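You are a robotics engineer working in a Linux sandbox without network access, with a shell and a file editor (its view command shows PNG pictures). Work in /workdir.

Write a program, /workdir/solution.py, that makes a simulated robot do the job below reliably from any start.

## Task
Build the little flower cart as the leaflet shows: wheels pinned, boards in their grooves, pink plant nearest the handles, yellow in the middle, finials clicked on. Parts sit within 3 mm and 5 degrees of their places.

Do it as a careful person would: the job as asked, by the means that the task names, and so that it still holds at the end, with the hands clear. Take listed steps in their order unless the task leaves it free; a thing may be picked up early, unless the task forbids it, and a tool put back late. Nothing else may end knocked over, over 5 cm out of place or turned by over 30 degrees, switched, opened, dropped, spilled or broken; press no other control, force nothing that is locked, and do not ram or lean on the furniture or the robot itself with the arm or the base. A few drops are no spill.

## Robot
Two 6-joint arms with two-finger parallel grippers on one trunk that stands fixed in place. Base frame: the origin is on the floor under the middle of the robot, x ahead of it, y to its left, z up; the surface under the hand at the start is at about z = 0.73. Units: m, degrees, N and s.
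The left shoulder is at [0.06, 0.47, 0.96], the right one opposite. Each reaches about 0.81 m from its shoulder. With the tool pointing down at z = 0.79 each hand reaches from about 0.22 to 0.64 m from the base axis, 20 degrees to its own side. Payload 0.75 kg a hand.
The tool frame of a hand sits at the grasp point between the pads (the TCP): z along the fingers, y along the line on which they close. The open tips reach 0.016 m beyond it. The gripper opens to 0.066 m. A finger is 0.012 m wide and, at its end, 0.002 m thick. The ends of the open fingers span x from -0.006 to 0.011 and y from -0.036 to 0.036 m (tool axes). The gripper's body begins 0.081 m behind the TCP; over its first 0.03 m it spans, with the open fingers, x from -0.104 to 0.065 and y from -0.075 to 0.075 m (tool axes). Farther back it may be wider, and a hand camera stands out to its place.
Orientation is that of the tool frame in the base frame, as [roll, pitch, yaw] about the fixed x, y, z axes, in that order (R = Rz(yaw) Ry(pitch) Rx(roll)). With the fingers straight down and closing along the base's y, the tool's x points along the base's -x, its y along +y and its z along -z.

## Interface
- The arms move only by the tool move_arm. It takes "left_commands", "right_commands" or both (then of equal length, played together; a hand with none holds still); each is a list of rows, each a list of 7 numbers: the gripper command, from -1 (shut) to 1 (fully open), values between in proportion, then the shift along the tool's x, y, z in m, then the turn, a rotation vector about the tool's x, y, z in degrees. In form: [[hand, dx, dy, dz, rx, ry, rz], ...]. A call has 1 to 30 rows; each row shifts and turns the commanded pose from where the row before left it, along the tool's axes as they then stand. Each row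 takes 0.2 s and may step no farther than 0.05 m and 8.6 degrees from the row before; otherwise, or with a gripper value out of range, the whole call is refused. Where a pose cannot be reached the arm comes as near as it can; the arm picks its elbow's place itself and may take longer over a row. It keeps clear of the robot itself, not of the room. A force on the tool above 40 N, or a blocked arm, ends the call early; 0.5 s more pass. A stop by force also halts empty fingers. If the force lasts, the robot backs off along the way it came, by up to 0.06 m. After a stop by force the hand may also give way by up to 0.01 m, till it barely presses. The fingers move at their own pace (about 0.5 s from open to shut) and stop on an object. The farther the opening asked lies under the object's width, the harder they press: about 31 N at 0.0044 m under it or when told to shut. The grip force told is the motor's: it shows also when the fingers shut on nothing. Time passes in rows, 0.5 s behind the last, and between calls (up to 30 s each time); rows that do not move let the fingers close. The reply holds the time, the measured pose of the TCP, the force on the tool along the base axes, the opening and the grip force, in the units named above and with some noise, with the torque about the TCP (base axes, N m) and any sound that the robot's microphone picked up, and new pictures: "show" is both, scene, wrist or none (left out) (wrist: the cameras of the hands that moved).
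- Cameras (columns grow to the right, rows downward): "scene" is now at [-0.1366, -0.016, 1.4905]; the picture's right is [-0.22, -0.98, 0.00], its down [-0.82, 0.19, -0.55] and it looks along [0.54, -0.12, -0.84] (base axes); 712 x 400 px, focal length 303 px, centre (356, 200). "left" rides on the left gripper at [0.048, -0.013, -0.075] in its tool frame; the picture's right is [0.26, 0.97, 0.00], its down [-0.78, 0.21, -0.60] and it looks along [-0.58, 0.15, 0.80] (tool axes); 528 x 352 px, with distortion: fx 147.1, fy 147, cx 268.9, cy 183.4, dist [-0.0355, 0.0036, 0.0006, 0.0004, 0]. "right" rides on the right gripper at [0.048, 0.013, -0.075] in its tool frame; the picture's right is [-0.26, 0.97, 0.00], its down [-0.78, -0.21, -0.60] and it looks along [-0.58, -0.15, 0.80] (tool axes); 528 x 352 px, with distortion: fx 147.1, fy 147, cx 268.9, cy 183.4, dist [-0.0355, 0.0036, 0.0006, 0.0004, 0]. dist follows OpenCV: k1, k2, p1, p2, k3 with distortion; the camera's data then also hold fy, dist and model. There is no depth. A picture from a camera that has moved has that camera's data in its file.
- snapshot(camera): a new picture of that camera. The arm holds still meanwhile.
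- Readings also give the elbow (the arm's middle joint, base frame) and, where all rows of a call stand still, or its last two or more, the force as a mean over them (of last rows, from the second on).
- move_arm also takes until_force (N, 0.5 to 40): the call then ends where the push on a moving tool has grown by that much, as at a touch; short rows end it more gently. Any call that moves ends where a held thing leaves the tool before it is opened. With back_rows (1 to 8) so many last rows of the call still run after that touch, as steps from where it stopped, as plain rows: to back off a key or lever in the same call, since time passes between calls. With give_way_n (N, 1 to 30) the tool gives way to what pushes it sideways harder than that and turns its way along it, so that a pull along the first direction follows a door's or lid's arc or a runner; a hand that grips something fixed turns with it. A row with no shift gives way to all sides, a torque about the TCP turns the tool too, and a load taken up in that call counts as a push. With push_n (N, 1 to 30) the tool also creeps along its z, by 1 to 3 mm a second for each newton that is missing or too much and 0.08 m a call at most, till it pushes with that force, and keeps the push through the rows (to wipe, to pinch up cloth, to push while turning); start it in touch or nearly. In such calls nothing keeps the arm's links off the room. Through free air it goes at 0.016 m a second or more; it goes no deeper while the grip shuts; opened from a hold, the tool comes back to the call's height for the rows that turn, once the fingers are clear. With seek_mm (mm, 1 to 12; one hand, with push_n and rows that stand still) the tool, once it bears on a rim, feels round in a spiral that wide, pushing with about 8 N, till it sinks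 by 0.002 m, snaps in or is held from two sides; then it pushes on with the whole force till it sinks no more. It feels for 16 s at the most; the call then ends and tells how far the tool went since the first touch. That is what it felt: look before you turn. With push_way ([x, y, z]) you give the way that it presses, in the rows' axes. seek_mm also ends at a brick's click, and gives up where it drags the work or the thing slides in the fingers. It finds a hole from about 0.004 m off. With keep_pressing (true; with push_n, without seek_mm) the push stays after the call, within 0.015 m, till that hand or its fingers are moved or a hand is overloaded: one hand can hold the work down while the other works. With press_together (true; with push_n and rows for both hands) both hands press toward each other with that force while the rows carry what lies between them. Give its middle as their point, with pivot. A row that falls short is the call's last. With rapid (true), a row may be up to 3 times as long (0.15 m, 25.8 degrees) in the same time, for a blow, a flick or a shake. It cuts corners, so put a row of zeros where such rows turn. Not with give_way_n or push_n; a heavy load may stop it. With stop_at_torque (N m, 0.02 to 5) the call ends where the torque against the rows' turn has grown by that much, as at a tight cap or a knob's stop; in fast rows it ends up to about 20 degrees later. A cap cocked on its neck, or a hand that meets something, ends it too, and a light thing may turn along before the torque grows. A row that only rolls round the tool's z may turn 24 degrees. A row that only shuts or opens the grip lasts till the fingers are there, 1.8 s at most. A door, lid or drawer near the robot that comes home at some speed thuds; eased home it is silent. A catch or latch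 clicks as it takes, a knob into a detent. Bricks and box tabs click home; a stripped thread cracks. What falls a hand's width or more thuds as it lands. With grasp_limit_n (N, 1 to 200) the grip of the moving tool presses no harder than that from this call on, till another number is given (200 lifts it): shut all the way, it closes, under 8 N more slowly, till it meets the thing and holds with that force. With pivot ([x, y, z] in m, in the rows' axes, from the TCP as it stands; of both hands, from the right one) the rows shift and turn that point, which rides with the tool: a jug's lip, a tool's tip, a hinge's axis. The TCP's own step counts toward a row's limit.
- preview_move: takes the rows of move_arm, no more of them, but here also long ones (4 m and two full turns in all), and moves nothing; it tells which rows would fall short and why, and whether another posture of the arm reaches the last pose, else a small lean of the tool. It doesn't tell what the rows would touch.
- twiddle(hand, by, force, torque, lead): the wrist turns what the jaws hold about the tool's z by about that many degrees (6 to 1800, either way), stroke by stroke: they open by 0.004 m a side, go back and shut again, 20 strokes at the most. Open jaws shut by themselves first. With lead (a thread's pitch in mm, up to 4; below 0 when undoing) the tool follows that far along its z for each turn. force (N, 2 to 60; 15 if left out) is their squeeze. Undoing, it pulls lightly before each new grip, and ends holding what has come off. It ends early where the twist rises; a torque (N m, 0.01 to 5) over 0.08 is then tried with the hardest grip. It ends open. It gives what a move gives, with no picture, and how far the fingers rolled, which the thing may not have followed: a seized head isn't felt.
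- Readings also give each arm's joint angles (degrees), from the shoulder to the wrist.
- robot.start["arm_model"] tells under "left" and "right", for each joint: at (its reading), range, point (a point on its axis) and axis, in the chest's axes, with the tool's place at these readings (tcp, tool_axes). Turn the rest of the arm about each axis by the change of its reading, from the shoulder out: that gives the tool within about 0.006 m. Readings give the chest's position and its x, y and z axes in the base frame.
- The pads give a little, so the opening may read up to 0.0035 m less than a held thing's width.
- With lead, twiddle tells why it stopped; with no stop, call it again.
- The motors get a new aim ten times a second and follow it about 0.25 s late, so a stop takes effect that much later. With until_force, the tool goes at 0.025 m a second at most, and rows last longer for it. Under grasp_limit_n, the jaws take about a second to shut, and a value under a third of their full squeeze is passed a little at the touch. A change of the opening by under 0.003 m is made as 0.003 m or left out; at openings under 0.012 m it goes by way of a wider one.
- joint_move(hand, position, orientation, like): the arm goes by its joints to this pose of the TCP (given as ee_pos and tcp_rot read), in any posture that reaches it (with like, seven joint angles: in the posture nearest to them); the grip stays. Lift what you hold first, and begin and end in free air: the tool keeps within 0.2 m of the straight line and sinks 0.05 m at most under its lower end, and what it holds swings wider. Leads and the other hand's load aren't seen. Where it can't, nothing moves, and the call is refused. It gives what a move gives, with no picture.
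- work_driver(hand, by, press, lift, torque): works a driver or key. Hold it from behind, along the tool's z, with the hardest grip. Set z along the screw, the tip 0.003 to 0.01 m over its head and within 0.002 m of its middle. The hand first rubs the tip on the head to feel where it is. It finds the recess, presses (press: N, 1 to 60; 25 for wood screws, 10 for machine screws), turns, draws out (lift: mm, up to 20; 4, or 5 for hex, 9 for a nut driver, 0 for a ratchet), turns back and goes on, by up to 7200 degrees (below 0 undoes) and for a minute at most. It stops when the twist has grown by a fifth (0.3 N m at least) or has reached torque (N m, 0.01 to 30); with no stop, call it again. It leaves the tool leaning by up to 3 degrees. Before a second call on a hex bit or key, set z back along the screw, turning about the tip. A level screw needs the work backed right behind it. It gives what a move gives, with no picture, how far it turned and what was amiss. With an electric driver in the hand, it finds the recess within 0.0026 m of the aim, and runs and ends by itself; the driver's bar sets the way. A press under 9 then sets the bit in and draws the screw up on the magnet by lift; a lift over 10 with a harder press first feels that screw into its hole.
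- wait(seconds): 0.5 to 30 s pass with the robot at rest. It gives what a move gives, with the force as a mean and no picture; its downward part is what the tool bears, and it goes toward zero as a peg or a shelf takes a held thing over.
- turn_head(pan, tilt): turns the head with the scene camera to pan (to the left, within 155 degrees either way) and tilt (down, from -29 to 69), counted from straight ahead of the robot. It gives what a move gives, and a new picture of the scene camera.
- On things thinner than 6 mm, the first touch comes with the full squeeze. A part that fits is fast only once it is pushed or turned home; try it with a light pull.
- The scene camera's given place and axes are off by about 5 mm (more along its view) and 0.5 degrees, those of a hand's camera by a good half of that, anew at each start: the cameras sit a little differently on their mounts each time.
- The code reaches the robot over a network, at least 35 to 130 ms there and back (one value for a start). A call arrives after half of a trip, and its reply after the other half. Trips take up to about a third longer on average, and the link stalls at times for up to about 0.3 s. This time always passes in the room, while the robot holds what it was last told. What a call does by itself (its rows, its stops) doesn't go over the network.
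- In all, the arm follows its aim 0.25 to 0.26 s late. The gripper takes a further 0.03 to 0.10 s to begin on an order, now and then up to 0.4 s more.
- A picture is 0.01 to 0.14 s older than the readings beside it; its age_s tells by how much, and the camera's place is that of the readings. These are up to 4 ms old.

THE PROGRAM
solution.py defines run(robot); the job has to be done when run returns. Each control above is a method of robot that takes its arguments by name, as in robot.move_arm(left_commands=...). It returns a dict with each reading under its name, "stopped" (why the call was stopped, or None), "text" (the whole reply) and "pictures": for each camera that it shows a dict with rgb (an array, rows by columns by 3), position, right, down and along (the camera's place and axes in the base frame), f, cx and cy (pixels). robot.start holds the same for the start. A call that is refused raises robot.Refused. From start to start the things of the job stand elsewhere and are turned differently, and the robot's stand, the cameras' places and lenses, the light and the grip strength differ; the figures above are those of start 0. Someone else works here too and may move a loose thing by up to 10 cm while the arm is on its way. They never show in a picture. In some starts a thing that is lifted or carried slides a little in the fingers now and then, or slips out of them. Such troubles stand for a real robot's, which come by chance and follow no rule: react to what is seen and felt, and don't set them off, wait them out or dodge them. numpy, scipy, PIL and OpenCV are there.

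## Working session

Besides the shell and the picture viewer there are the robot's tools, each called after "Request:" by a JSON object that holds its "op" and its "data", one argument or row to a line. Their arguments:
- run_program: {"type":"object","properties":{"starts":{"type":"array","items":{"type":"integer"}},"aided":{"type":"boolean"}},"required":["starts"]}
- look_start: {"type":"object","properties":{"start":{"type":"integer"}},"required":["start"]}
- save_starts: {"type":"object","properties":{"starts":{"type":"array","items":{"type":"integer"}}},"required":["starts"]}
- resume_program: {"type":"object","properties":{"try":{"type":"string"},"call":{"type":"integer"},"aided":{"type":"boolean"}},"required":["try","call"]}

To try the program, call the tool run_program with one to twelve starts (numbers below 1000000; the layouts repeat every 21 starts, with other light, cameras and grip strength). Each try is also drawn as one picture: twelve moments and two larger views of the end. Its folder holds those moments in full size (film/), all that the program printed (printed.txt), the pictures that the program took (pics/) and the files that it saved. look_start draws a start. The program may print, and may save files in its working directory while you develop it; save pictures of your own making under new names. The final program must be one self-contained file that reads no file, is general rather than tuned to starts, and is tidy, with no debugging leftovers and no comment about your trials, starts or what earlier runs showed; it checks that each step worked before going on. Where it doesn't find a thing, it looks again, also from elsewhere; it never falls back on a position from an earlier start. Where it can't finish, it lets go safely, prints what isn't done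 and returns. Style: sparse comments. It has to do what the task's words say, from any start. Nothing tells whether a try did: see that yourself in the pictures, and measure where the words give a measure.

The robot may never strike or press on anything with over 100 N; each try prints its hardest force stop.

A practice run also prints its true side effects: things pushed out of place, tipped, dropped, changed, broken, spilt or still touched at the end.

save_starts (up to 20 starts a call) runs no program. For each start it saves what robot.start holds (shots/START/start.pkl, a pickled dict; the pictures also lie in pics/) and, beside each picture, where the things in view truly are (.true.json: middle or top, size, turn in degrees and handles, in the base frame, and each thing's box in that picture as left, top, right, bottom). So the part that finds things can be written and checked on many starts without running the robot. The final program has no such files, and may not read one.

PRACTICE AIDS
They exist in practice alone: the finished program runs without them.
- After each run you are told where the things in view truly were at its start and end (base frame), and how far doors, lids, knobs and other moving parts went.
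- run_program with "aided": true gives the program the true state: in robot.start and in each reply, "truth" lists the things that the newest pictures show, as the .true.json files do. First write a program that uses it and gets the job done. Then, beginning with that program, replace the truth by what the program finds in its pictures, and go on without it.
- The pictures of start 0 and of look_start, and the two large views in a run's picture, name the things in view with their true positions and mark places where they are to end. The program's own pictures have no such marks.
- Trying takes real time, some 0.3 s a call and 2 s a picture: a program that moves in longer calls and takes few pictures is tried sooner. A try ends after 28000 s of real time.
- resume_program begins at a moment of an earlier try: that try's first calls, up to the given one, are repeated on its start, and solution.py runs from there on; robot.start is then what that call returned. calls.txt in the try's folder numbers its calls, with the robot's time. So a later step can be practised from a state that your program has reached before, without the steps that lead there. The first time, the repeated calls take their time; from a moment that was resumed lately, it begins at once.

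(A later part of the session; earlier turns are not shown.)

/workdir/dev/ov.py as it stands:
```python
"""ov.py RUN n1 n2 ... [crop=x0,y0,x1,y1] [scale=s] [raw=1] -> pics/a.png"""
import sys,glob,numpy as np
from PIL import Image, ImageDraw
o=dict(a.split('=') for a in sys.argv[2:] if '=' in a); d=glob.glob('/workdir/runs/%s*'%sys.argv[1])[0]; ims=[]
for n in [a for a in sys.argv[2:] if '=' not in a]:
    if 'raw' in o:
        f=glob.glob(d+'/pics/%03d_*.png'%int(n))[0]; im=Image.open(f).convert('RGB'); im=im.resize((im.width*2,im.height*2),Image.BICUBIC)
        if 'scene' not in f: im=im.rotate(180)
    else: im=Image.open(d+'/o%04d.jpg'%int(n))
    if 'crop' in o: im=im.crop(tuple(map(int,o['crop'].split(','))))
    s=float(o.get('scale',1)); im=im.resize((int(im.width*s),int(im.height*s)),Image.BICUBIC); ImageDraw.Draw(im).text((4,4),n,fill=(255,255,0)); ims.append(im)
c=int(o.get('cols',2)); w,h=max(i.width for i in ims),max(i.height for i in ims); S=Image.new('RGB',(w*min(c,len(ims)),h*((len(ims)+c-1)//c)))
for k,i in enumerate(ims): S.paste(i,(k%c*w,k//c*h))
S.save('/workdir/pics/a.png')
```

```bash
cd /workdir; python dev/ov.py 017 111 184 299 317 scale=0.8; sed -n '/#319 393s/,$p' runs/017_start1/log.txt | cut -c1-200 | head -8
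```

```text
#319 393s measure [39.4 -79.8 46.9 | -0.2 0.1 -88.6] tips [[39.4,-79.8,27.9]] doubt 2.73
#328 401s glide r miss [0.6,-0.2,-0.2] F [0, 0, -6]
  @330 right: finger 1.00/36 finger 0.53/36 chassi 0.84/553~2.7 linch 0.62/11~0.4
  @332 left: finger 0.56/57 finger 0.90/61 chassi 0.65/98~0.3 board 0.80/46~0.1 !linch 0.00/0~0.0
#332 404s STEP 5 cpu 28
#332 404s RECOVER no hand can get at it
#335 407s glide r miss [-0.1,0.3,-0.2] F [1, 0, -5]
#339 418s find finial [651.0 410.8 738.6 | 0.0 81.0 134.1]
```

View /workdir/pics/a.png

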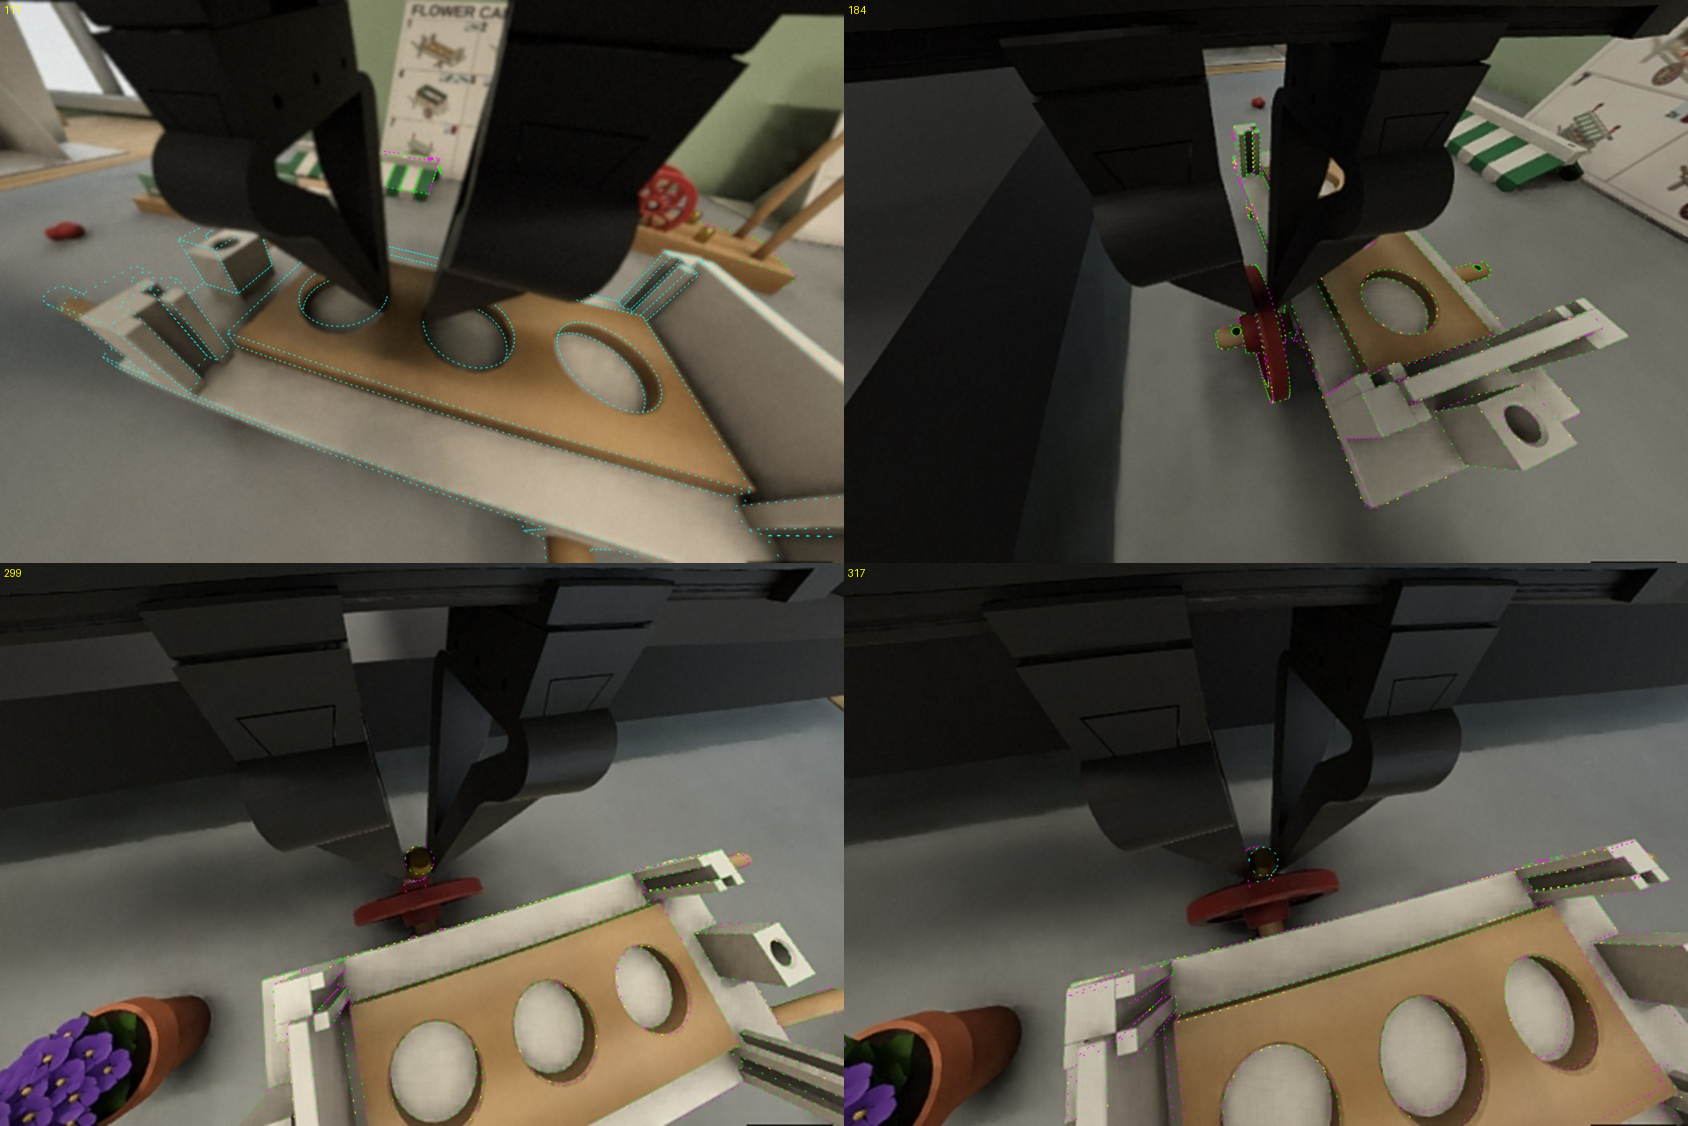

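```bash
cd /workdir && wc -l dev/*.py && cat dev/10_math.py dev/20_solid.py
```

```text
   107 dev/10_math.py
   279 dev/20_solid.py
   159 dev/25_edges.py
    80 dev/30_shapes.py
   108 dev/40_world.py
   172 dev/45_search.py
   228 dev/50_arm.py
   276 dev/55_plan.py
   208 dev/60_eyes.py
   227 dev/70_job.py
    41 dev/ba.py
    33 dev/base0.py
    49 dev/base1.py
    11 dev/build.py
     7 dev/ed.py
    35 dev/ident.py
    40 dev/kin.py
     9 dev/lay.py
    40 dev/lib.py
    12 dev/mont.py
   186 dev/old_edges.py
   228 dev/old_solid.py
    14 dev/ov.py
    15 dev/p0.py
    20 dev/plot.py
    71 dev/shapes0.py
     8 dev/t1.py
    20 dev/t10.py
    14 dev/t2.py
    14 dev/t3.py
    38 dev/t4.py
     9 dev/t5.py
    18 dev/t6.py
    46 dev/t7.py
    30 dev/t8.py
    47 dev/t9.py
   115 dev/wrap.py
    21 dev/zoom.py
  3035 total
"""Builds the flower cart: wheels, linch pins, boards, poles and plants, canopy, finials.

Every part has a solid model. The models are fitted to the edges in the pictures, which
gives the parts' places and the arms' true postures; all moves are planned on these models.
"""
import functools
import heapq
import itertools

import cv2
import numpy as np
from scipy.spatial.transform import Rotation

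MM = 0.001
DEG = np.pi / 180
TABLE = 0.73
EX, EY, EZ = np.eye(3)


def unit(v):
    v = np.asarray(v, float)
    return v / np.maximum(np.linalg.norm(v, axis=-1, keepdims=True), 1e-12)


def cross(a, b):
    a, b = np.asarray(a), np.asarray(b)
    return np.stack([a[..., 1] * b[..., 2] - a[..., 2] * b[..., 1], a[..., 2] * b[..., 0] - a[..., 0] * b[..., 2],
                     a[..., 0] * b[..., 1] - a[..., 1] * b[..., 0]], -1)


def skew(v):
    return np.array([[0, -v[2], v[1]], [v[2], 0, -v[0]], [-v[1], v[0], 0]])


def turn(rotvec):
    angle = np.linalg.norm(rotvec)
    if angle < 1e-12:
        return np.eye(3)
    k = skew(np.asarray(rotvec) / angle)
    return np.eye(3) + np.sin(angle) * k + (1 - np.cos(angle)) * k @ k


def rotvec(R):
    return Rotation.from_matrix(R[:3, :3]).as_rotvec()


def rx(deg):
    c, s = np.cos(deg * DEG), np.sin(deg * DEG)
    return np.array([[1, 0, 0], [0, c, -s], [0, s, c]])


def ry(deg):
    c, s = np.cos(deg * DEG), np.sin(deg * DEG)
    return np.array([[c, 0, s], [0, 1, 0], [-s, 0, c]])


def rz(deg):
    c, s = np.cos(deg * DEG), np.sin(deg * DEG)
    return np.array([[c, -s, 0], [s, c, 0], [0, 0, 1]])


def pose(p=(0, 0, 0), R=np.eye(3)):
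    T = np.eye(4)
    T[:3, :3], T[:3, 3] = R, p
    return T


def inv(T):
    return pose(-T[:3, :3].T @ T[:3, 3], T[:3, :3].T)


def put(T, points):
    return np.asarray(points) @ T[:3, :3].T + T[:3, 3]


def shifted(T, by):
    return pose(T[:3, 3] + by, T[:3, :3])


def nudged(T, d):
    """T shifted by d[:3] and turned by d[3:] about its own origin, in the parent's axes."""
    return pose(T[:3, 3] + d[:3], turn(d[3:6]) @ T[:3, :3])


def offset(A, B):
    """The nudge that takes A to B."""
    return np.r_[B[:3, 3] - A[:3, 3], rotvec(B[:3, :3] @ A[:3, :3].T)]


def frame(z, x_hint=None):
    z = unit(z)
    if x_hint is None or np.linalg.norm(cross(z, x_hint)) < 1e-6:
        x_hint = EX if abs(z[0]) < 0.9 else EY
    y = unit(cross(z, x_hint))
    return np.stack([cross(y, z), y, z], 1)


def angle(a, b):
    return np.arccos(np.clip(unit(a) @ unit(b), -1, 1)) / DEG


def heading(v):
    return np.arctan2(v[1], v[0]) / DEG


def wrap(deg, period=360):
    return (deg + period / 2) % period - period / 2


# ---------------------------------------------------------------- solid models (sizes in mm)

(UNKNOWN, GREY, WHITE, WOOD, RED, BRASS, SAGE, GREEN, CLAY, PINK, YELLOW, PURPLE, DARK, BLACK) = range(14)
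COLOURS = np.array([(120, 120, 112), (128, 127, 122), (194, 188, 176), (150, 116, 77), (135, 44, 37), (140, 105, 35),
                    (106, 128, 100), (56, 98, 62), (135, 70, 43), (205, 137, 146), (205, 168, 38), (85, 47, 124),
                    (42, 42, 28), (32, 32, 32)], float)
CORNERS = np.array(list(itertools.product((0, 1), repeat=3)))
FACES = [np.flatnonzero(CORNERS[:, axis] == end) for axis in range(3) for end in (0, 1)]
RIBS = [(i, j) for i, j in itertools.combinations(range(8), 2) if abs(CORNERS[i] - CORNERS[j]).sum() == 1]


class Block:
    """Joins two rectangles (z, x0, x1, y0, y1). `cuts` are solids taken out of it."""

    def __init__(self, colour, near, far, T=np.eye(4), cuts=(), edges=True):
        self.colour, self.cuts, self.edges = colour, cuts, edges
        self.hull = put(T, np.array([(s[1 + i], s[3 + j], s[0]) for s in (near, far) for i in (0, 1) for j in (0, 1)]) * MM)
        quads = self.hull[FACES]
        normals = unit(cross(quads[:, 0] - quads[:, 3], quads[:, 1] - quads[:, 2]))
        self.normals = normals * np.sign((normals * (quads.mean(1) - self.hull.mean(0))).sum(1))[:, None]
        self.levels = (self.normals * quads[:, 0]).sum(1)

    def creases(self, step):
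        return [stretch(self.hull[i], self.hull[j], step) for i, j in RIBS]

    def contours(self, eye, step):
        return []

    @staticmethod
    def pack(solids):
        return np.array([s.normals for s in solids]), np.array([s.levels for s in solids])

    @staticmethod
    def spans(eye, rays, normals, levels):
        rate = (rays @ normals.transpose(2, 1, 0).reshape(3, -1)).reshape(len(rays), 6, len(levels))
        t = (levels - normals @ eye).T / np.where(rate == 0, 1e-12, rate)
        return np.where(rate < 0, t, -np.inf).max(1), np.where(rate < 0, np.inf, t).min(1)

    @staticmethod
    def distance(points, normals, levels):
        d = (points @ normals.transpose(2, 1, 0).reshape(3, -1)).reshape(len(points), 3, 2, len(levels))
        d = (d - levels.T.reshape(3, 2, -1)).max(2)
        return np.sqrt((np.maximum(d, 0) ** 2).sum(1)) + np.minimum(d.max(1), 0)

    @staticmethod
    def normal(at, normals, levels):
        return normals[np.arange(len(at)), ((normals * at[:, None]).sum(-1) - levels).argmax(1)]


def box(colour, xs, ys, zs, **more):
    return Block(colour, (zs[0], *xs, *ys), (zs[1], *xs, *ys), **more)


class Cone:
    """A frustum from a to b with radii r0 and r1."""

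    def __init__(self, colour, a, b, r0, r1=None, cuts=(), edges=True):
        self.colour, self.cuts, self.edges = colour, cuts, edges
        a, b = np.multiply(a, MM), np.multiply(b, MM)
        self.T, self.length = pose(a, frame(b - a)), np.linalg.norm(b - a)
        self.r0, self.r1 = r0 * MM, (r0 if r1 is None else r1) * MM
        self.hull = put(self.T, np.concatenate([ring(r * 1.09, z, 8)[0] for r, z in ((self.r0, 0), (self.r1, self.length))]))

    def creases(self, step):
        rings = [ring(r, z, max(10, int(6.3 * r / step))) for r, z in ((self.r0, 0), (self.r1, self.length))]
        return [(put(self.T, p), t @ self.T[:3, :3].T) for p, t in rings]

    def contours(self, eye, step):
        e = put(inv(self.T), eye)
        c = np.clip((self.r0 + (self.r1 - self.r0) / self.length * e[2]) / max(np.hypot(*e[:2]), 1e-6), -1, 1)
        ways = [rz(heading(e) + sign * np.arccos(c) / DEG)[:, 0] for sign in (1, -1)]
        return [stretch(put(self.T, u * self.r0), put(self.T, u * self.r1 + EZ * self.length), step) for u in ways]

    @staticmethod
    def pack(solids):
        return [np.array(x) for x in zip(*((s.T[:3, 3], s.T[:3, 2], s.length, s.r0, (s.r1 - s.r0) / s.length) for s in solids))]

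    @staticmethod
    def spans(eye, rays, base, axis, length, r0, slope):
        o = eye - base
        oz, dz = (o * axis).sum(1), rays @ axis.T
        dz = np.where(abs(dz) < 1e-9, 1e-9, dz)
        r, dr = r0 + slope * oz, slope * dz
        a, b = 1 - dz * dz - dr * dr, rays @ o.T - oz * dz - r * dr
        a = np.where(abs(a) < 1e-12, 1e-12, a)
        disc = b * b - a * ((o * o).sum(1) - oz * oz - r * r)
        root = np.sqrt(abs(disc))
        lo = np.where((a < 0) & (dr <= 0), -np.inf, (-b - root) / a)
        hi = np.where((a < 0) & (dr > 0), np.inf, (-b + root) / a)
        t0, t1 = -oz / dz, (length - oz) / dz
        return np.where(disc > 0, np.maximum(lo, np.minimum(t0, t1)), np.inf), np.minimum(hi, np.maximum(t0, t1))

    @staticmethod
    def distance(points, base, axis, length, r0, slope):
        z = points @ axis.T - (base * axis).sum(1)
        square = (points ** 2).sum(1)[:, None] - 2 * points @ base.T + (base ** 2).sum(1) - z * z
        side, end = np.sqrt(abs(square)) - r0 - slope * np.clip(z, 0, length), np.maximum(-z, z - length)
        return np.hypot(np.maximum(side, 0), np.maximum(end, 0)) + np.minimum(np.maximum(side, end), 0)

    @staticmethod
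    def normal(at, base, axis, length, r0, slope):
        z = ((at - base) * axis).sum(1, keepdims=True)
        side = unit(unit(at - base - z * axis) - slope[:, None] * axis)
        return np.where(z < 1e-6, -axis, np.where(z > length[:, None] - 1e-6, axis, side))


class Ball:
    def __init__(self, colour, centre, r, edges=True):
        self.colour, self.cuts, self.edges = colour, (), edges
        self.centre, self.r = np.multiply(centre, MM), r * MM
        self.hull = self.centre + np.r_[np.eye(3), -np.eye(3), unit(CORNERS - 0.5)] * self.r

    def creases(self, step):
        return []

    def contours(self, eye, step):
        r, far, R = self.r, np.linalg.norm(eye - self.centre), frame(eye - self.centre)
        p, t = ring(r * np.sqrt(max(1 - (r / far) ** 2, 0)), r * r / far, max(16, int(6.3 * r / step)))
        return [(self.centre + p @ R.T, t @ R.T)]

    @staticmethod
    def pack(solids):
        return np.array([s.centre for s in solids]), np.array([s.r for s in solids])

    @staticmethod
    def spans(eye, rays, centre, r):
        b = rays @ (eye - centre).T
        disc = b * b - ((eye - centre) ** 2).sum(1) + r * r
        return np.where(disc > 0, -b - np.sqrt(abs(disc)), np.inf), -b + np.sqrt(abs(disc))

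    @staticmethod
    def distance(points, centre, r):
        return np.linalg.norm(points[:, None] - centre, axis=-1) - r

    @staticmethod
    def normal(at, centre, r):
        return unit(at - centre)


def lathe(colour, profile, **more):
    """Cones along z through a profile of (z, r)."""
    return [Cone(colour, (0, 0, z0), (0, 0, z1), r0, r1, **more)
            for (z0, r0), (z1, r1) in zip(profile, profile[1:]) if z0 != z1]


def ring(r, z, n):
    a = (np.arange(n) + 0.5) * 2 * np.pi / n
    c, s, o = np.cos(a), np.sin(a), np.zeros(n)
    return np.stack([r * c, r * s, o + z], 1), np.stack([-s, c, o], 1)


def stretch(a, b, step):
    n = max(1, int(np.linalg.norm(b - a) / step + 0.37))
    t = (np.arange(n)[:, None] + 0.5) / n
    return a + t * (b - a), np.repeat(unit(b - a)[None], n, 0)


def grouped(solids):
    kinds = [(kind, [i for i, s in enumerate(solids) if isinstance(s, kind)]) for kind in (Block, Cone, Ball)]
    return [(kind, np.array(k), kind.pack([solids[i] for i in k])) for kind, k in kinds if k]


class Shape:
    """A union of solids; `marks` are closed curves that show as edges on it."""

    def __init__(self, solids, marks=()):
        self.solids, self.marks, self.outlines = solids, marks, {}
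        self.all = solids + list({id(c): c for s in solids for c in s.cuts}.values())
        self.cut_by = [(i, self.all.index(c)) for i, s in enumerate(solids) for c in s.cuts]
        self.groups, self.filled = grouped(self.all), grouped(solids)
        self.colour = np.array([s.colour for s in self.all])
        self.hull = np.concatenate([s.hull for s in solids])
        self.low, self.high = self.hull.min(0), self.hull.max(0)
        self.centre = (self.low + self.high) / 2
        self.radius = np.linalg.norm(self.hull - self.centre, axis=1).max() + MM

    def cast(self, eye, rays):
        """Distance, colour and normal where rays from eye first meet the shape."""
        n, m = len(rays), len(self.solids)
        t0, t1 = np.empty((2, n, len(self.all)))
        for kind, k, data in self.groups:
            t0[:, k], t1[:, k] = kind.spans(eye, rays, *data)
        t0[t0 > t1] = np.inf
        t, face = t0[:, :m].copy(), np.tile(np.arange(m), (n, 1))
        for i, c in self.cut_by * 2:
            inside = (t0[:, c] - 1e-6 <= t[:, i]) & (t[:, i] < t1[:, c])
            t[inside, i], face[inside, i] = t1[inside, c], c
        t[(t > t1[:, :m] - 1e-5) | (t < 0.002)] = np.inf
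        first = t.argmin(1)
        t, face, normal = t[np.arange(n), first], face[np.arange(n), first], np.zeros((n, 3))
        for kind, k, data in self.groups:
            hit = np.flatnonzero(np.isin(face, k) & (t < np.inf))
            normal[hit] = kind.normal(eye + rays[hit] * t[hit, None], *(x[np.searchsorted(k, face[hit])] for x in data))
        return t, self.colour[face], normal * np.where(face == first, 1, -1)[:, None]

    def outline(self, eye, step):
        """Points and tangents on all edges and on the round solids' contours as seen from eye."""
        if step not in self.outlines:
            lines = [(np.zeros((0, 3)),) * 2] + [line for s in self.all if s.edges for line in s.creases(step)]
            lines += [(loop * MM, unit(np.roll(loop, -1, 0) - np.roll(loop, 1, 0))) for loop in self.marks]
            self.outlines[step] = [np.concatenate(x) for x in zip(*lines)]
        lines = [self.outlines[step]] + [line for s in self.solids if s.edges for line in s.contours(eye, step)]
        return [np.concatenate(x) for x in zip(*lines)]

    def distance(self, points):
        """How far each point lies outside the shape; holes count as filled."""
        return np.min([kind.distance(points, *data).min(1) for kind, _, data in self.filled], 0)


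def cast(bodies, eye, rays):
    """What rays from eye meet among (shape, pose) bodies on the table: distance, colour, normal, body."""
    t = np.where(rays[:, 2] < -1e-6, (TABLE - 2e-4 - eye[2]) / np.minimum(rays[:, 2], -1e-6), 9.0)
    colour, normal = np.where(t < 1.6, GREY, UNKNOWN), np.tile(EZ, (len(rays), 1))
    which = np.full(len(rays), -1)
    for i, (shape, T) in enumerate(bodies):
        to = put(T, shape.centre) - eye
        along = rays @ to
        k = np.flatnonzero((to @ to - along ** 2 < shape.radius ** 2) & (along > -shape.radius))
        if len(k):
            ti, ci, ni = shape.cast(put(inv(T), eye), rays[k] @ T[:3, :3])
            near = ti < t[k]
            k = k[near]
            t[k], colour[k], normal[k], which[k] = ti[near], ci[near], ni[near] @ T[:3, :3].T, i
    return t, colour, normal, which


# ---------------------------------------------------------------- pictures

class View:
    """A picture with its lens; points are given in the camera's axes (right, down, along)."""

    def __init__(self, picture):
        self.rgb = np.asarray(picture['rgb'])[..., :3].astype(np.float32)
        self.f = np.array([picture['f'], picture.get('fy', picture['f'])], float)
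        self.c = np.array([picture['cx'], picture['cy']], float) - 0.5
        self.dist = np.array(picture.get('dist', np.zeros(5)), float)
        R = np.stack([picture['right'], picture['down'], picture['along']], 1)
        self.told = pose(picture['position'], Rotation.from_matrix(R).as_matrix())
        self.size = np.array(self.rgb.shape[1::-1])
        self.log = cv2.GaussianBlur(np.log(self.rgb + 25), (0, 0), 0.6)
        self.linear = (self.rgb / 255) ** 2.2
        self.blurred = {}

    def slopes(self, blur):
        if blur not in self.blurred:
            image = cv2.GaussianBlur(self.log, (0, 0), blur)
            self.blurred[blur] = [cv2.Sobel(image, -1, *way, scale=0.25 * blur) for way in ((1, 0), (0, 1))]
        return self.blurred[blur]

    def warp(self, xy):
        k1, k2, p1, p2, k3 = self.dist
        x, y = xy[..., 0], xy[..., 1]
        r2 = np.minimum(x * x + y * y, 7)
        k = 1 + r2 * (k1 + r2 * (k2 + r2 * k3))
        return np.stack([x * k + 2 * p1 * x * y + p2 * (r2 + 2 * x * x),
                         y * k + p1 * (r2 + 2 * y * y) + 2 * p2 * x * y], -1)

    def project(self, points):
        return self.warp(points[..., :2] / np.maximum(points[..., 2:], 1e-3)) * self.f + self.c

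    def rays(self, pixels):
        target = (np.asarray(pixels, float) - self.c) / self.f
        xy = target.copy()
        for _ in range(8 if self.dist.any() else 0):
            xy += 1.08 * (target - self.warp(xy))
        return unit(np.concatenate([xy, np.ones_like(xy[..., :1])], -1))

    def shows(self, points, border=3):
        uv = self.project(points)
        return (points[..., 2] > 0.01) & ((uv > border) & (uv < self.size - 1 - border)).all(-1)

    @staticmethod
    def sample(image, uv):
        flat = uv.reshape(-1, 2).astype(np.float32)
        flat = np.r_[flat, np.zeros((-len(flat) % 512 or 512, 2), np.float32)].reshape(-1, 512, 2)
        out = cv2.remap(image, flat, None, cv2.INTER_LINEAR, borderMode=cv2.BORDER_REPLICATE)
        return out.reshape((-1,) + image.shape[2:])[:uv.size // 2].reshape(uv.shape[:-1] + image.shape[2:])
```

```bash
cd /workdir && cat dev/25_edges.py dev/30_shapes.py
```

```text
# ---------------------------------------------------------------- model edges against picture edges

def shade(colour, normal):
    return np.log(COLOURS[colour] * (0.63 + 0.37 * normal[..., 2:]) + 25)


class Edges:
    """The visible edge points of one of the bodies, with the step in colour expected across each."""

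    def __init__(self, view, cam, bodies, wanted):
        (shape, T), eye = bodies[wanted], cam[:3, 3]
        far = max(np.linalg.norm(put(T, shape.centre) - eye), 0.08)
        step = 2.0 ** (round(2 * np.log2(3 * far / view.f[0])) / 2)
        local, tangent = shape.outline(put(inv(T), eye), step)
        p = put(inv(cam) @ T, local)
        uv = view.project(p)
        run = (view.project(put(inv(cam) @ T, local + tangent * 1e-4)) - uv) * step / 1e-4
        keep = view.shows(p) & (np.linalg.norm(run, axis=1) > 0.3)
        local, uv, run, far = local[keep], uv[keep], run[keep], np.linalg.norm(p[keep], axis=1)
        normal = unit(run) @ [[0, 1], [-1, 0]]

        def look(k, side):
            at = np.r_[uv[k] - side * normal[k], uv[k] + side * normal[k]]
            return zip(*(np.split(x, 2) for x in cast(bodies, eye, view.rays(at) @ cam[:3, :3].T)))

        (ta, ca, na, wa), (tb, cb, nb, wb) = look(slice(None), 0.06)
        slack = 0.001 + far * 0.012
        on = ((wa == wanted) & (abs(ta - far) < slack)) | ((wb == wanted) & (abs(tb - far) < slack))
        marked = (ca != cb) | (abs(ta - tb) > 0.004) | ((na * nb).sum(1) < 0.75)
        k = np.flatnonzero(on & marked & (np.minimum(ta, tb) > far - slack) & ((ca != BLACK) | (cb != BLACK)))
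        (_, ca2, na2, _), (_, cb2, nb2, _) = look(k, 1.7)
        ca, cb, na, nb = ca[k], cb[k], na[k], nb[k]
        clean = (ca == ca2) & (cb == cb2) & ((na * na2).sum(1) > 0.45) & ((nb * nb2).sum(1) > 0.45)
        change = shade(cb, np.where(clean[:, None], nb2, nb)) - shade(ca, np.where(clean[:, None], na2, na))
        light = change.mean(1, keepdims=True)
        hue, unknown = change - light, (ca * cb == UNKNOWN) & (np.maximum(ca, cb) != BLACK)
        tint = np.linalg.norm(hue, axis=1)
        self.either = np.where(unknown, tint < 0.25, (tint < 0.12) & (abs(light[:, 0]) < 0.2))
        self.way = unit(np.where(self.either[:, None], 1, hue + 0.3 * light * ~unknown[:, None]))
        self.expected = np.maximum((change * self.way).sum(1), 0.2)
        self.weight = np.minimum(np.linalg.norm(run[k], axis=1) / 3, 1) * np.where(clean, 1, 0.3) / (1 + self.either)
        self.local, self.uv, self.normal = local[k], uv[k], normal[k]

    def match(self, view, reach):
        """Three candidate offsets (px along the normal) for each point, and their strengths."""
        steps, n = np.arange(-2 * reach - 1, 2 * reach + 2) / 2, self.normal[:, None]
        at = self.uv[:, None] + n * steps[:, None]
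        s = ((view.sample(view.log, at + n) - view.sample(view.log, at - n)) * self.way[:, None]).sum(-1)
        s = np.where(self.either[:, None], abs(s), s)
        s = s / (abs(s) + 0.35 * self.expected[:, None])
        peak = np.where((s[:, 1:-1] >= s[:, :-2]) & (s[:, 1:-1] > s[:, 2:]), s[:, 1:-1], 0)
        best = np.argsort(-peak, 1)[:, :3]
        strength, where = np.take_along_axis(peak, best, 1), steps[1:-1][best]
        fine = where[..., None] + np.arange(-5, 6) / 2
        raw = view.sample(view.linear, self.uv[:, None, None] + n[:, None] * fine[..., None])
        slope = ((raw[:, :, 4:] - raw[:, :, :-4]) * (raw[:, :, 8:9] - raw[:, :, 2:3])).sum(-1)
        j = slope[..., 1:-1].argmax(-1)[..., None]
        a, b, c = (np.take_along_axis(slope, j + i, -1)[..., 0] for i in range(3))
        sub = np.clip(0.5 * (a - c) / np.minimum(a - 2 * b + c, -1e-12), -1, 1)
        return where + (j[..., 0] - 2 + sub) / 2, np.where(strength > 0.3, strength, 0)


class Fit:
    """Nudges a camera and a body (twelve numbers y, prior covariance `spread`) till the edges agree.

    `riders` are the bodies that move with the camera. `match` is the share of the edges that was found.
    """

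    def __init__(self, view, cam, bodies, wanted, spread, riders=()):
        self.view, self.cam, self.bodies, self.wanted, self.riders = view, cam, bodies, wanted, riders
        self.spread = self.after = spread + 1e-12 * np.eye(12)
        self.firm, self.y = np.linalg.inv(self.spread), np.zeros(12)
        self.match = self.score = self.vague = 0.0
        self.trace()

    def placed(self, y):
        return nudged(self.cam, y[:6]), nudged(self.bodies[self.wanted][1], y[6:])

    def trace(self):
        cam, T = self.placed(self.y)
        bodies = [(shape, T if i == self.wanted else cam @ inv(self.cam) @ U if i in self.riders else U)
                  for i, (shape, U) in enumerate(self.bodies)]
        self.edges = Edges(self.view, cam, bodies, self.wanted)
        self.seen = self.edges.weight.sum()

    def pixels(self, y):
        """Where the edge points fall for y, and how they move with it."""
        cam, T = self.placed(y)
        points = put(T, self.edges.local)
        p = put(inv(cam), points)
        uv = self.view.project(p)
        D = np.stack([self.view.project(p + 1e-5 * axis) - uv for axis in cam[:3, :3]], -1) / 1e-5
        swing = [cross((points - U[:3, 3])[:, None], D) for U in (cam, T)]
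        return uv, np.concatenate([-D, -swing[0], D, swing[1]], -1)

    def refine(self, y, reach, scales):
        """Robust least squares on the picture's edges within reach (px); returns y and its score."""
        e = self.edges
        e.uv = self.pixels(y)[0]
        found, strength = e.match(self.view, reach)
        rows = np.arange(len(found))
        for scale in scales:
            uv, J = self.pixels(y)
            J = (J * e.normal[..., None]).sum(1)
            miss = found - ((uv - e.uv) * e.normal).sum(1)[:, None]
            like = strength ** 2 / (1 + (miss / scale) ** 2) ** 2
            best = like.argmax(1)
            self.miss, self.like = miss[rows, best], like[rows, best]
            w = e.weight * self.like / max(scale, 0.6) ** 2 / (1 + self.seen / 150)
            self.after = np.linalg.inv(self.firm + (J.T * w) @ J)
            y = y + self.after @ (J.T @ (w * self.miss) - self.firm @ y)
        return y, (e.weight * self.like).sum() - 0.5 * y @ self.firm @ y

    def foreseen(self):
        """The covariance that a good picture would leave."""
        J = (self.pixels(self.y)[1] * self.edges.normal[..., None]).sum(1)
        return np.linalg.inv(self.firm + (J.T * self.edges.weight / (1 + self.seen / 150)) @ J)

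    def guesses(self, tries):
        """A few well separated values of y that suit the picture, by an annealed random search."""
        rng, e = np.random.default_rng(1), self.edges
        k = rng.choice(len(e.uv), min(len(e.uv), 200), replace=False, p=e.weight / self.seen)
        uv, J = self.pixels(self.y)
        root = np.linalg.cholesky(self.spread)
        across = (J[k] * e.normal[k][..., None]).sum(1) @ root / np.sqrt(len(k))
        _, size, modes = np.linalg.svd(across, full_matrices=False)
        self.vague = size[0]
        if size[0] < 1:
            return []
        size, root = size[size > 0.4], root @ modes[size > 0.4].T
        move = (J[k] @ root).reshape(-1, len(size))
        probe = (e.normal[k][:, :, None] * e.way[k][:, None]).reshape(-1, 6).astype(np.float32)
        z = rng.normal(size=(int(tries * min(1, size[0] / 6)), len(size))) * 1.3
        for blur in (3.0, 2.0, 1.5, 1.0)[2 * int(size[0] < 3):]:
            at = uv[k] + (z @ move.T).reshape(len(z), -1, 2)
            s = sum(np.einsum('ijk,jk->ij', self.view.sample(g, at), probe[:, 3 * i:3 * i + 3])
                    for i, g in enumerate(self.view.slopes(blur)))
            s = np.where(e.either[k], abs(s), s)
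            score = (s / (abs(s) + 0.35 * e.expected[k])).mean(1) - 0.004 * (z * z).sum(1)
            rest, kept = z[np.argsort(-score)[:300]], []
            while len(rest) and len(kept) < 8 * blur:
                kept.append(rest[0])
                rest = rest[np.linalg.norm((rest - rest[0]) * size, axis=1) > 1.2 * blur]
            z = np.repeat(kept, 30, 0)
            jitter = rng.normal(size=z.shape) * np.minimum(0.5 * blur / size, 0.7)
            z += jitter * (np.arange(len(z)) % 30 > 0)[:, None]
        return [root @ z for z in kept[:4]]

    def run(self, tries):
        if self.seen > 2:
            trials = [self.refine(self.refine(y, 4, (2.5, 1.5))[0], 2, (1, 0.8)) for y in [self.y] + self.guesses(tries)]
            self.y = max(trials, key=lambda trial: trial[1])[0]
            self.trace()
        if self.seen > 2:
            self.y, self.score = self.refine(self.y, 3, (1.2, 0.8, 0.6, 0.5))
            self.match = np.average((self.like > 0.04) & (abs(self.miss) < 0.8), weights=self.edges.weight ** 2)
        return self


# ---------------------------------------------------------------- the kit and the robot as solids

def chassis():
    """Origin on the table under the deck's middle; the handles point along -x."""
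    seats = [Cone(WOOD, (x, 0, 56), (x, 0, 64), 18.1) for x in (-53, 0, 53)]
    pin_holes = [Cone(DARK, (40, y, 30), (40, y, 48), 2.5, edges=False) for y in (-80.8, 80.8)]
    solids = [box(WHITE, (-119, 119), (-50, 50), (48, 56)), box(WOOD, (-81, 81), (-32, 32), (56, 64), cuts=seats),
              box(WHITE, (87, 93), (-38.5, 38.5), (56, 94)), box(WHITE, (31, 49), (-49.8, 49.8), (30, 48)),
              Cone(WOOD, (40, -89, 39), (40, 89, 39), 6, cuts=pin_holes)]
    marks, a = [], np.arange(12) * np.pi / 6
    for s in (-1, 1):
        solids += [box(WHITE, (s * 100, s * 118), (-11, 11), (56, 80), cuts=[
                       Cone(DARK, (s * 109, 0, 56), (s * 109, 0, 78.7), 5.4),
                       Cone(WHITE, (s * 109, 0, 78.7), (s * 109, 0, 80), 5.4, 6.7, edges=False)]),
                   Cone(WOOD, (-119, s * 38, 52), (-160, s * 38, 58.5), 4),
                   box(WHITE, (-106, -94), (s * 30, s * 42), (0, 48)),
                   box(WHITE, (34, 46), (s * 28, s * 34), (0, 30), edges=False),
                   Cone(WOOD, (40, s * 89, 39), (40, s * 92, 39), 6, 3.8)]
        marks.append(np.c_[40 + 2.5 * np.cos(a), s * 80.8 + 2.5 * np.sin(a), 39 + np.sqrt(36 - (2.5 * np.cos(a)) ** 2)])
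        for t in (-1, 1):
            solids.append(box(WHITE, (s * 82, s * 98), (t * 34, t * 50), (56, 90), cuts=[
                box(DARK, (s * 82, s * 86.6), (t * 38.6, t * 45.4), (56, 90)),
                box(DARK, (s * 86.6, s * 93.4), (t * 34, t * 38.6), (56, 90))]))
    return Shape(solids, marks)


def wheel():
    bore = [Cone(DARK, (0, 0, -11), (0, 0, 11), 6.4, edges=False)]
    bore += [Cone(DARK, (0, 0, s * 9.6), (0, 0, s * 11), 6.4, 7.8, edges=False) for s in (-1, 1)]
    rim = Cone(RED, (0, 0, -4), (0, 0, 4), 36.6, cuts=[Cone(RED, (0, 0, -4), (0, 0, 4), 29)])
    return Shape([rim] + lathe(RED, [(-11, 10), (0, 12.6), (11, 10)], cuts=bore))


def board(half):
    return Shape([box(SAGE, (-half, half), (-3, 3), (-19, 19)),
                  box(WHITE, (7.5 - half, half - 7.5), (-3.1, 3.1), (-2.3, 2.3))])


def plant(colour):
    soil = [Cone(DARK, (0, 0, 40), (0, 0, 43.5), 20.5)]
    return Shape([*lathe(CLAY, [(0, 16.3), (32, 21.2)]), Cone(CLAY, (0, 0, 32), (0, 0, 43.5), 23, cuts=soil),
                  *lathe(DARK, [(40, 12), (55, 17)], edges=False),
                  *lathe(colour, [(55, 20.5), (63, 18.5), (71, 7)], edges=False)])


def canopy():
    solids = [box(WHITE, (-121, 121), (-9, 9), (33, 49),
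                  cuts=[Cone(DARK, (x, 0, 33), (x, 0, 49), 3.6) for x in (-109, 109)])]
    for s, k in itertools.product((-1, 1), range(11)):
        colour, xs = (GREEN, WHITE)[k % 2], (22 * k - 121, 22 * k - 99)
        slope = pose((0, 0, 41.3 * MM), rz(90 - 90 * s) @ rx(-25.5))
        solids += [box(colour, xs, (9, 61), (-2, 0), T=slope), box(colour, xs, (s * 53, s * 55), (0, 15), edges=False)]
    return Shape(solids)


def finger(s):
    """In the tool's axes, with the jaws shut."""
    sections = [(16, -1.65, 8.45, -0.1, 1.74), (-36, -20.7, 18.6, 5.24, 24.8), (-44, -23, 26, 6, 25.5),
                (-58, -25, 28, 7, 27), (-81, -23, 22, 8, 27)]
    sections = [(z, x0, x1, s * y0, s * y1) for z, x0, x1, y0, y1 in sections]
    return Shape([Block(BLACK, a, b, edges=a[0] > 0) for a, b in zip(sections, sections[1:])])


CHASSIS, WHEEL, CANOPY = chassis(), wheel(), canopy()
SIDE_BOARD, TAIL_BOARD = board(86), board(38)
PLANTS = {'pink': plant(PINK), 'yellow': plant(YELLOW), 'purple': plant(PURPLE)}
PIN = Shape(lathe(BRASS, [(-19, 2), (0, 2), (0, 6), (16, 6)]))
POLE = Shape(lathe(WOOD, [(0, 5), (130, 5), (130, 3.2), (150.5, 3.2), (154, 1.6)]))
FINIAL = Shape([Ball(RED, (0, 0, 3), 9.2), Cone(RED, (0, 0, -12), (0, 0, -2), 6.8)])
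BOARD_RACK = Shape([box(WOOD, (-97.5, 97.5), (-65, 65), (0, 18))])
WHEEL_RACK = Shape([box(WOOD, (-90, 90), (-50, 50), (0, 27))])
LEAFLET = Shape([box(WHITE, (0, 3), (-210, 210), (0, 297), T=pose(R=ry(26)))])
FINGERS = finger(-1), finger(1)
PALM = Shape([box(BLACK, (-104, 65), (-75, 75), (-135, -81), edges=False),
              Cone(BLACK, (0, 0, -135), (0, 0, -235), 50, edges=False)])
LINK = Shape([Cone(BLACK, (0, 0, -30), (0, 0, 330), 42, edges=False)])
BEYOND = Shape([box(UNKNOWN, (200, 900), (s * 520, s * 900), (730, 850)) for s in (-1, 1.25)])
PLINTH = Shape([box(BLACK, (-300, 195), (-650, 650), (0, 65), edges=False)])
```

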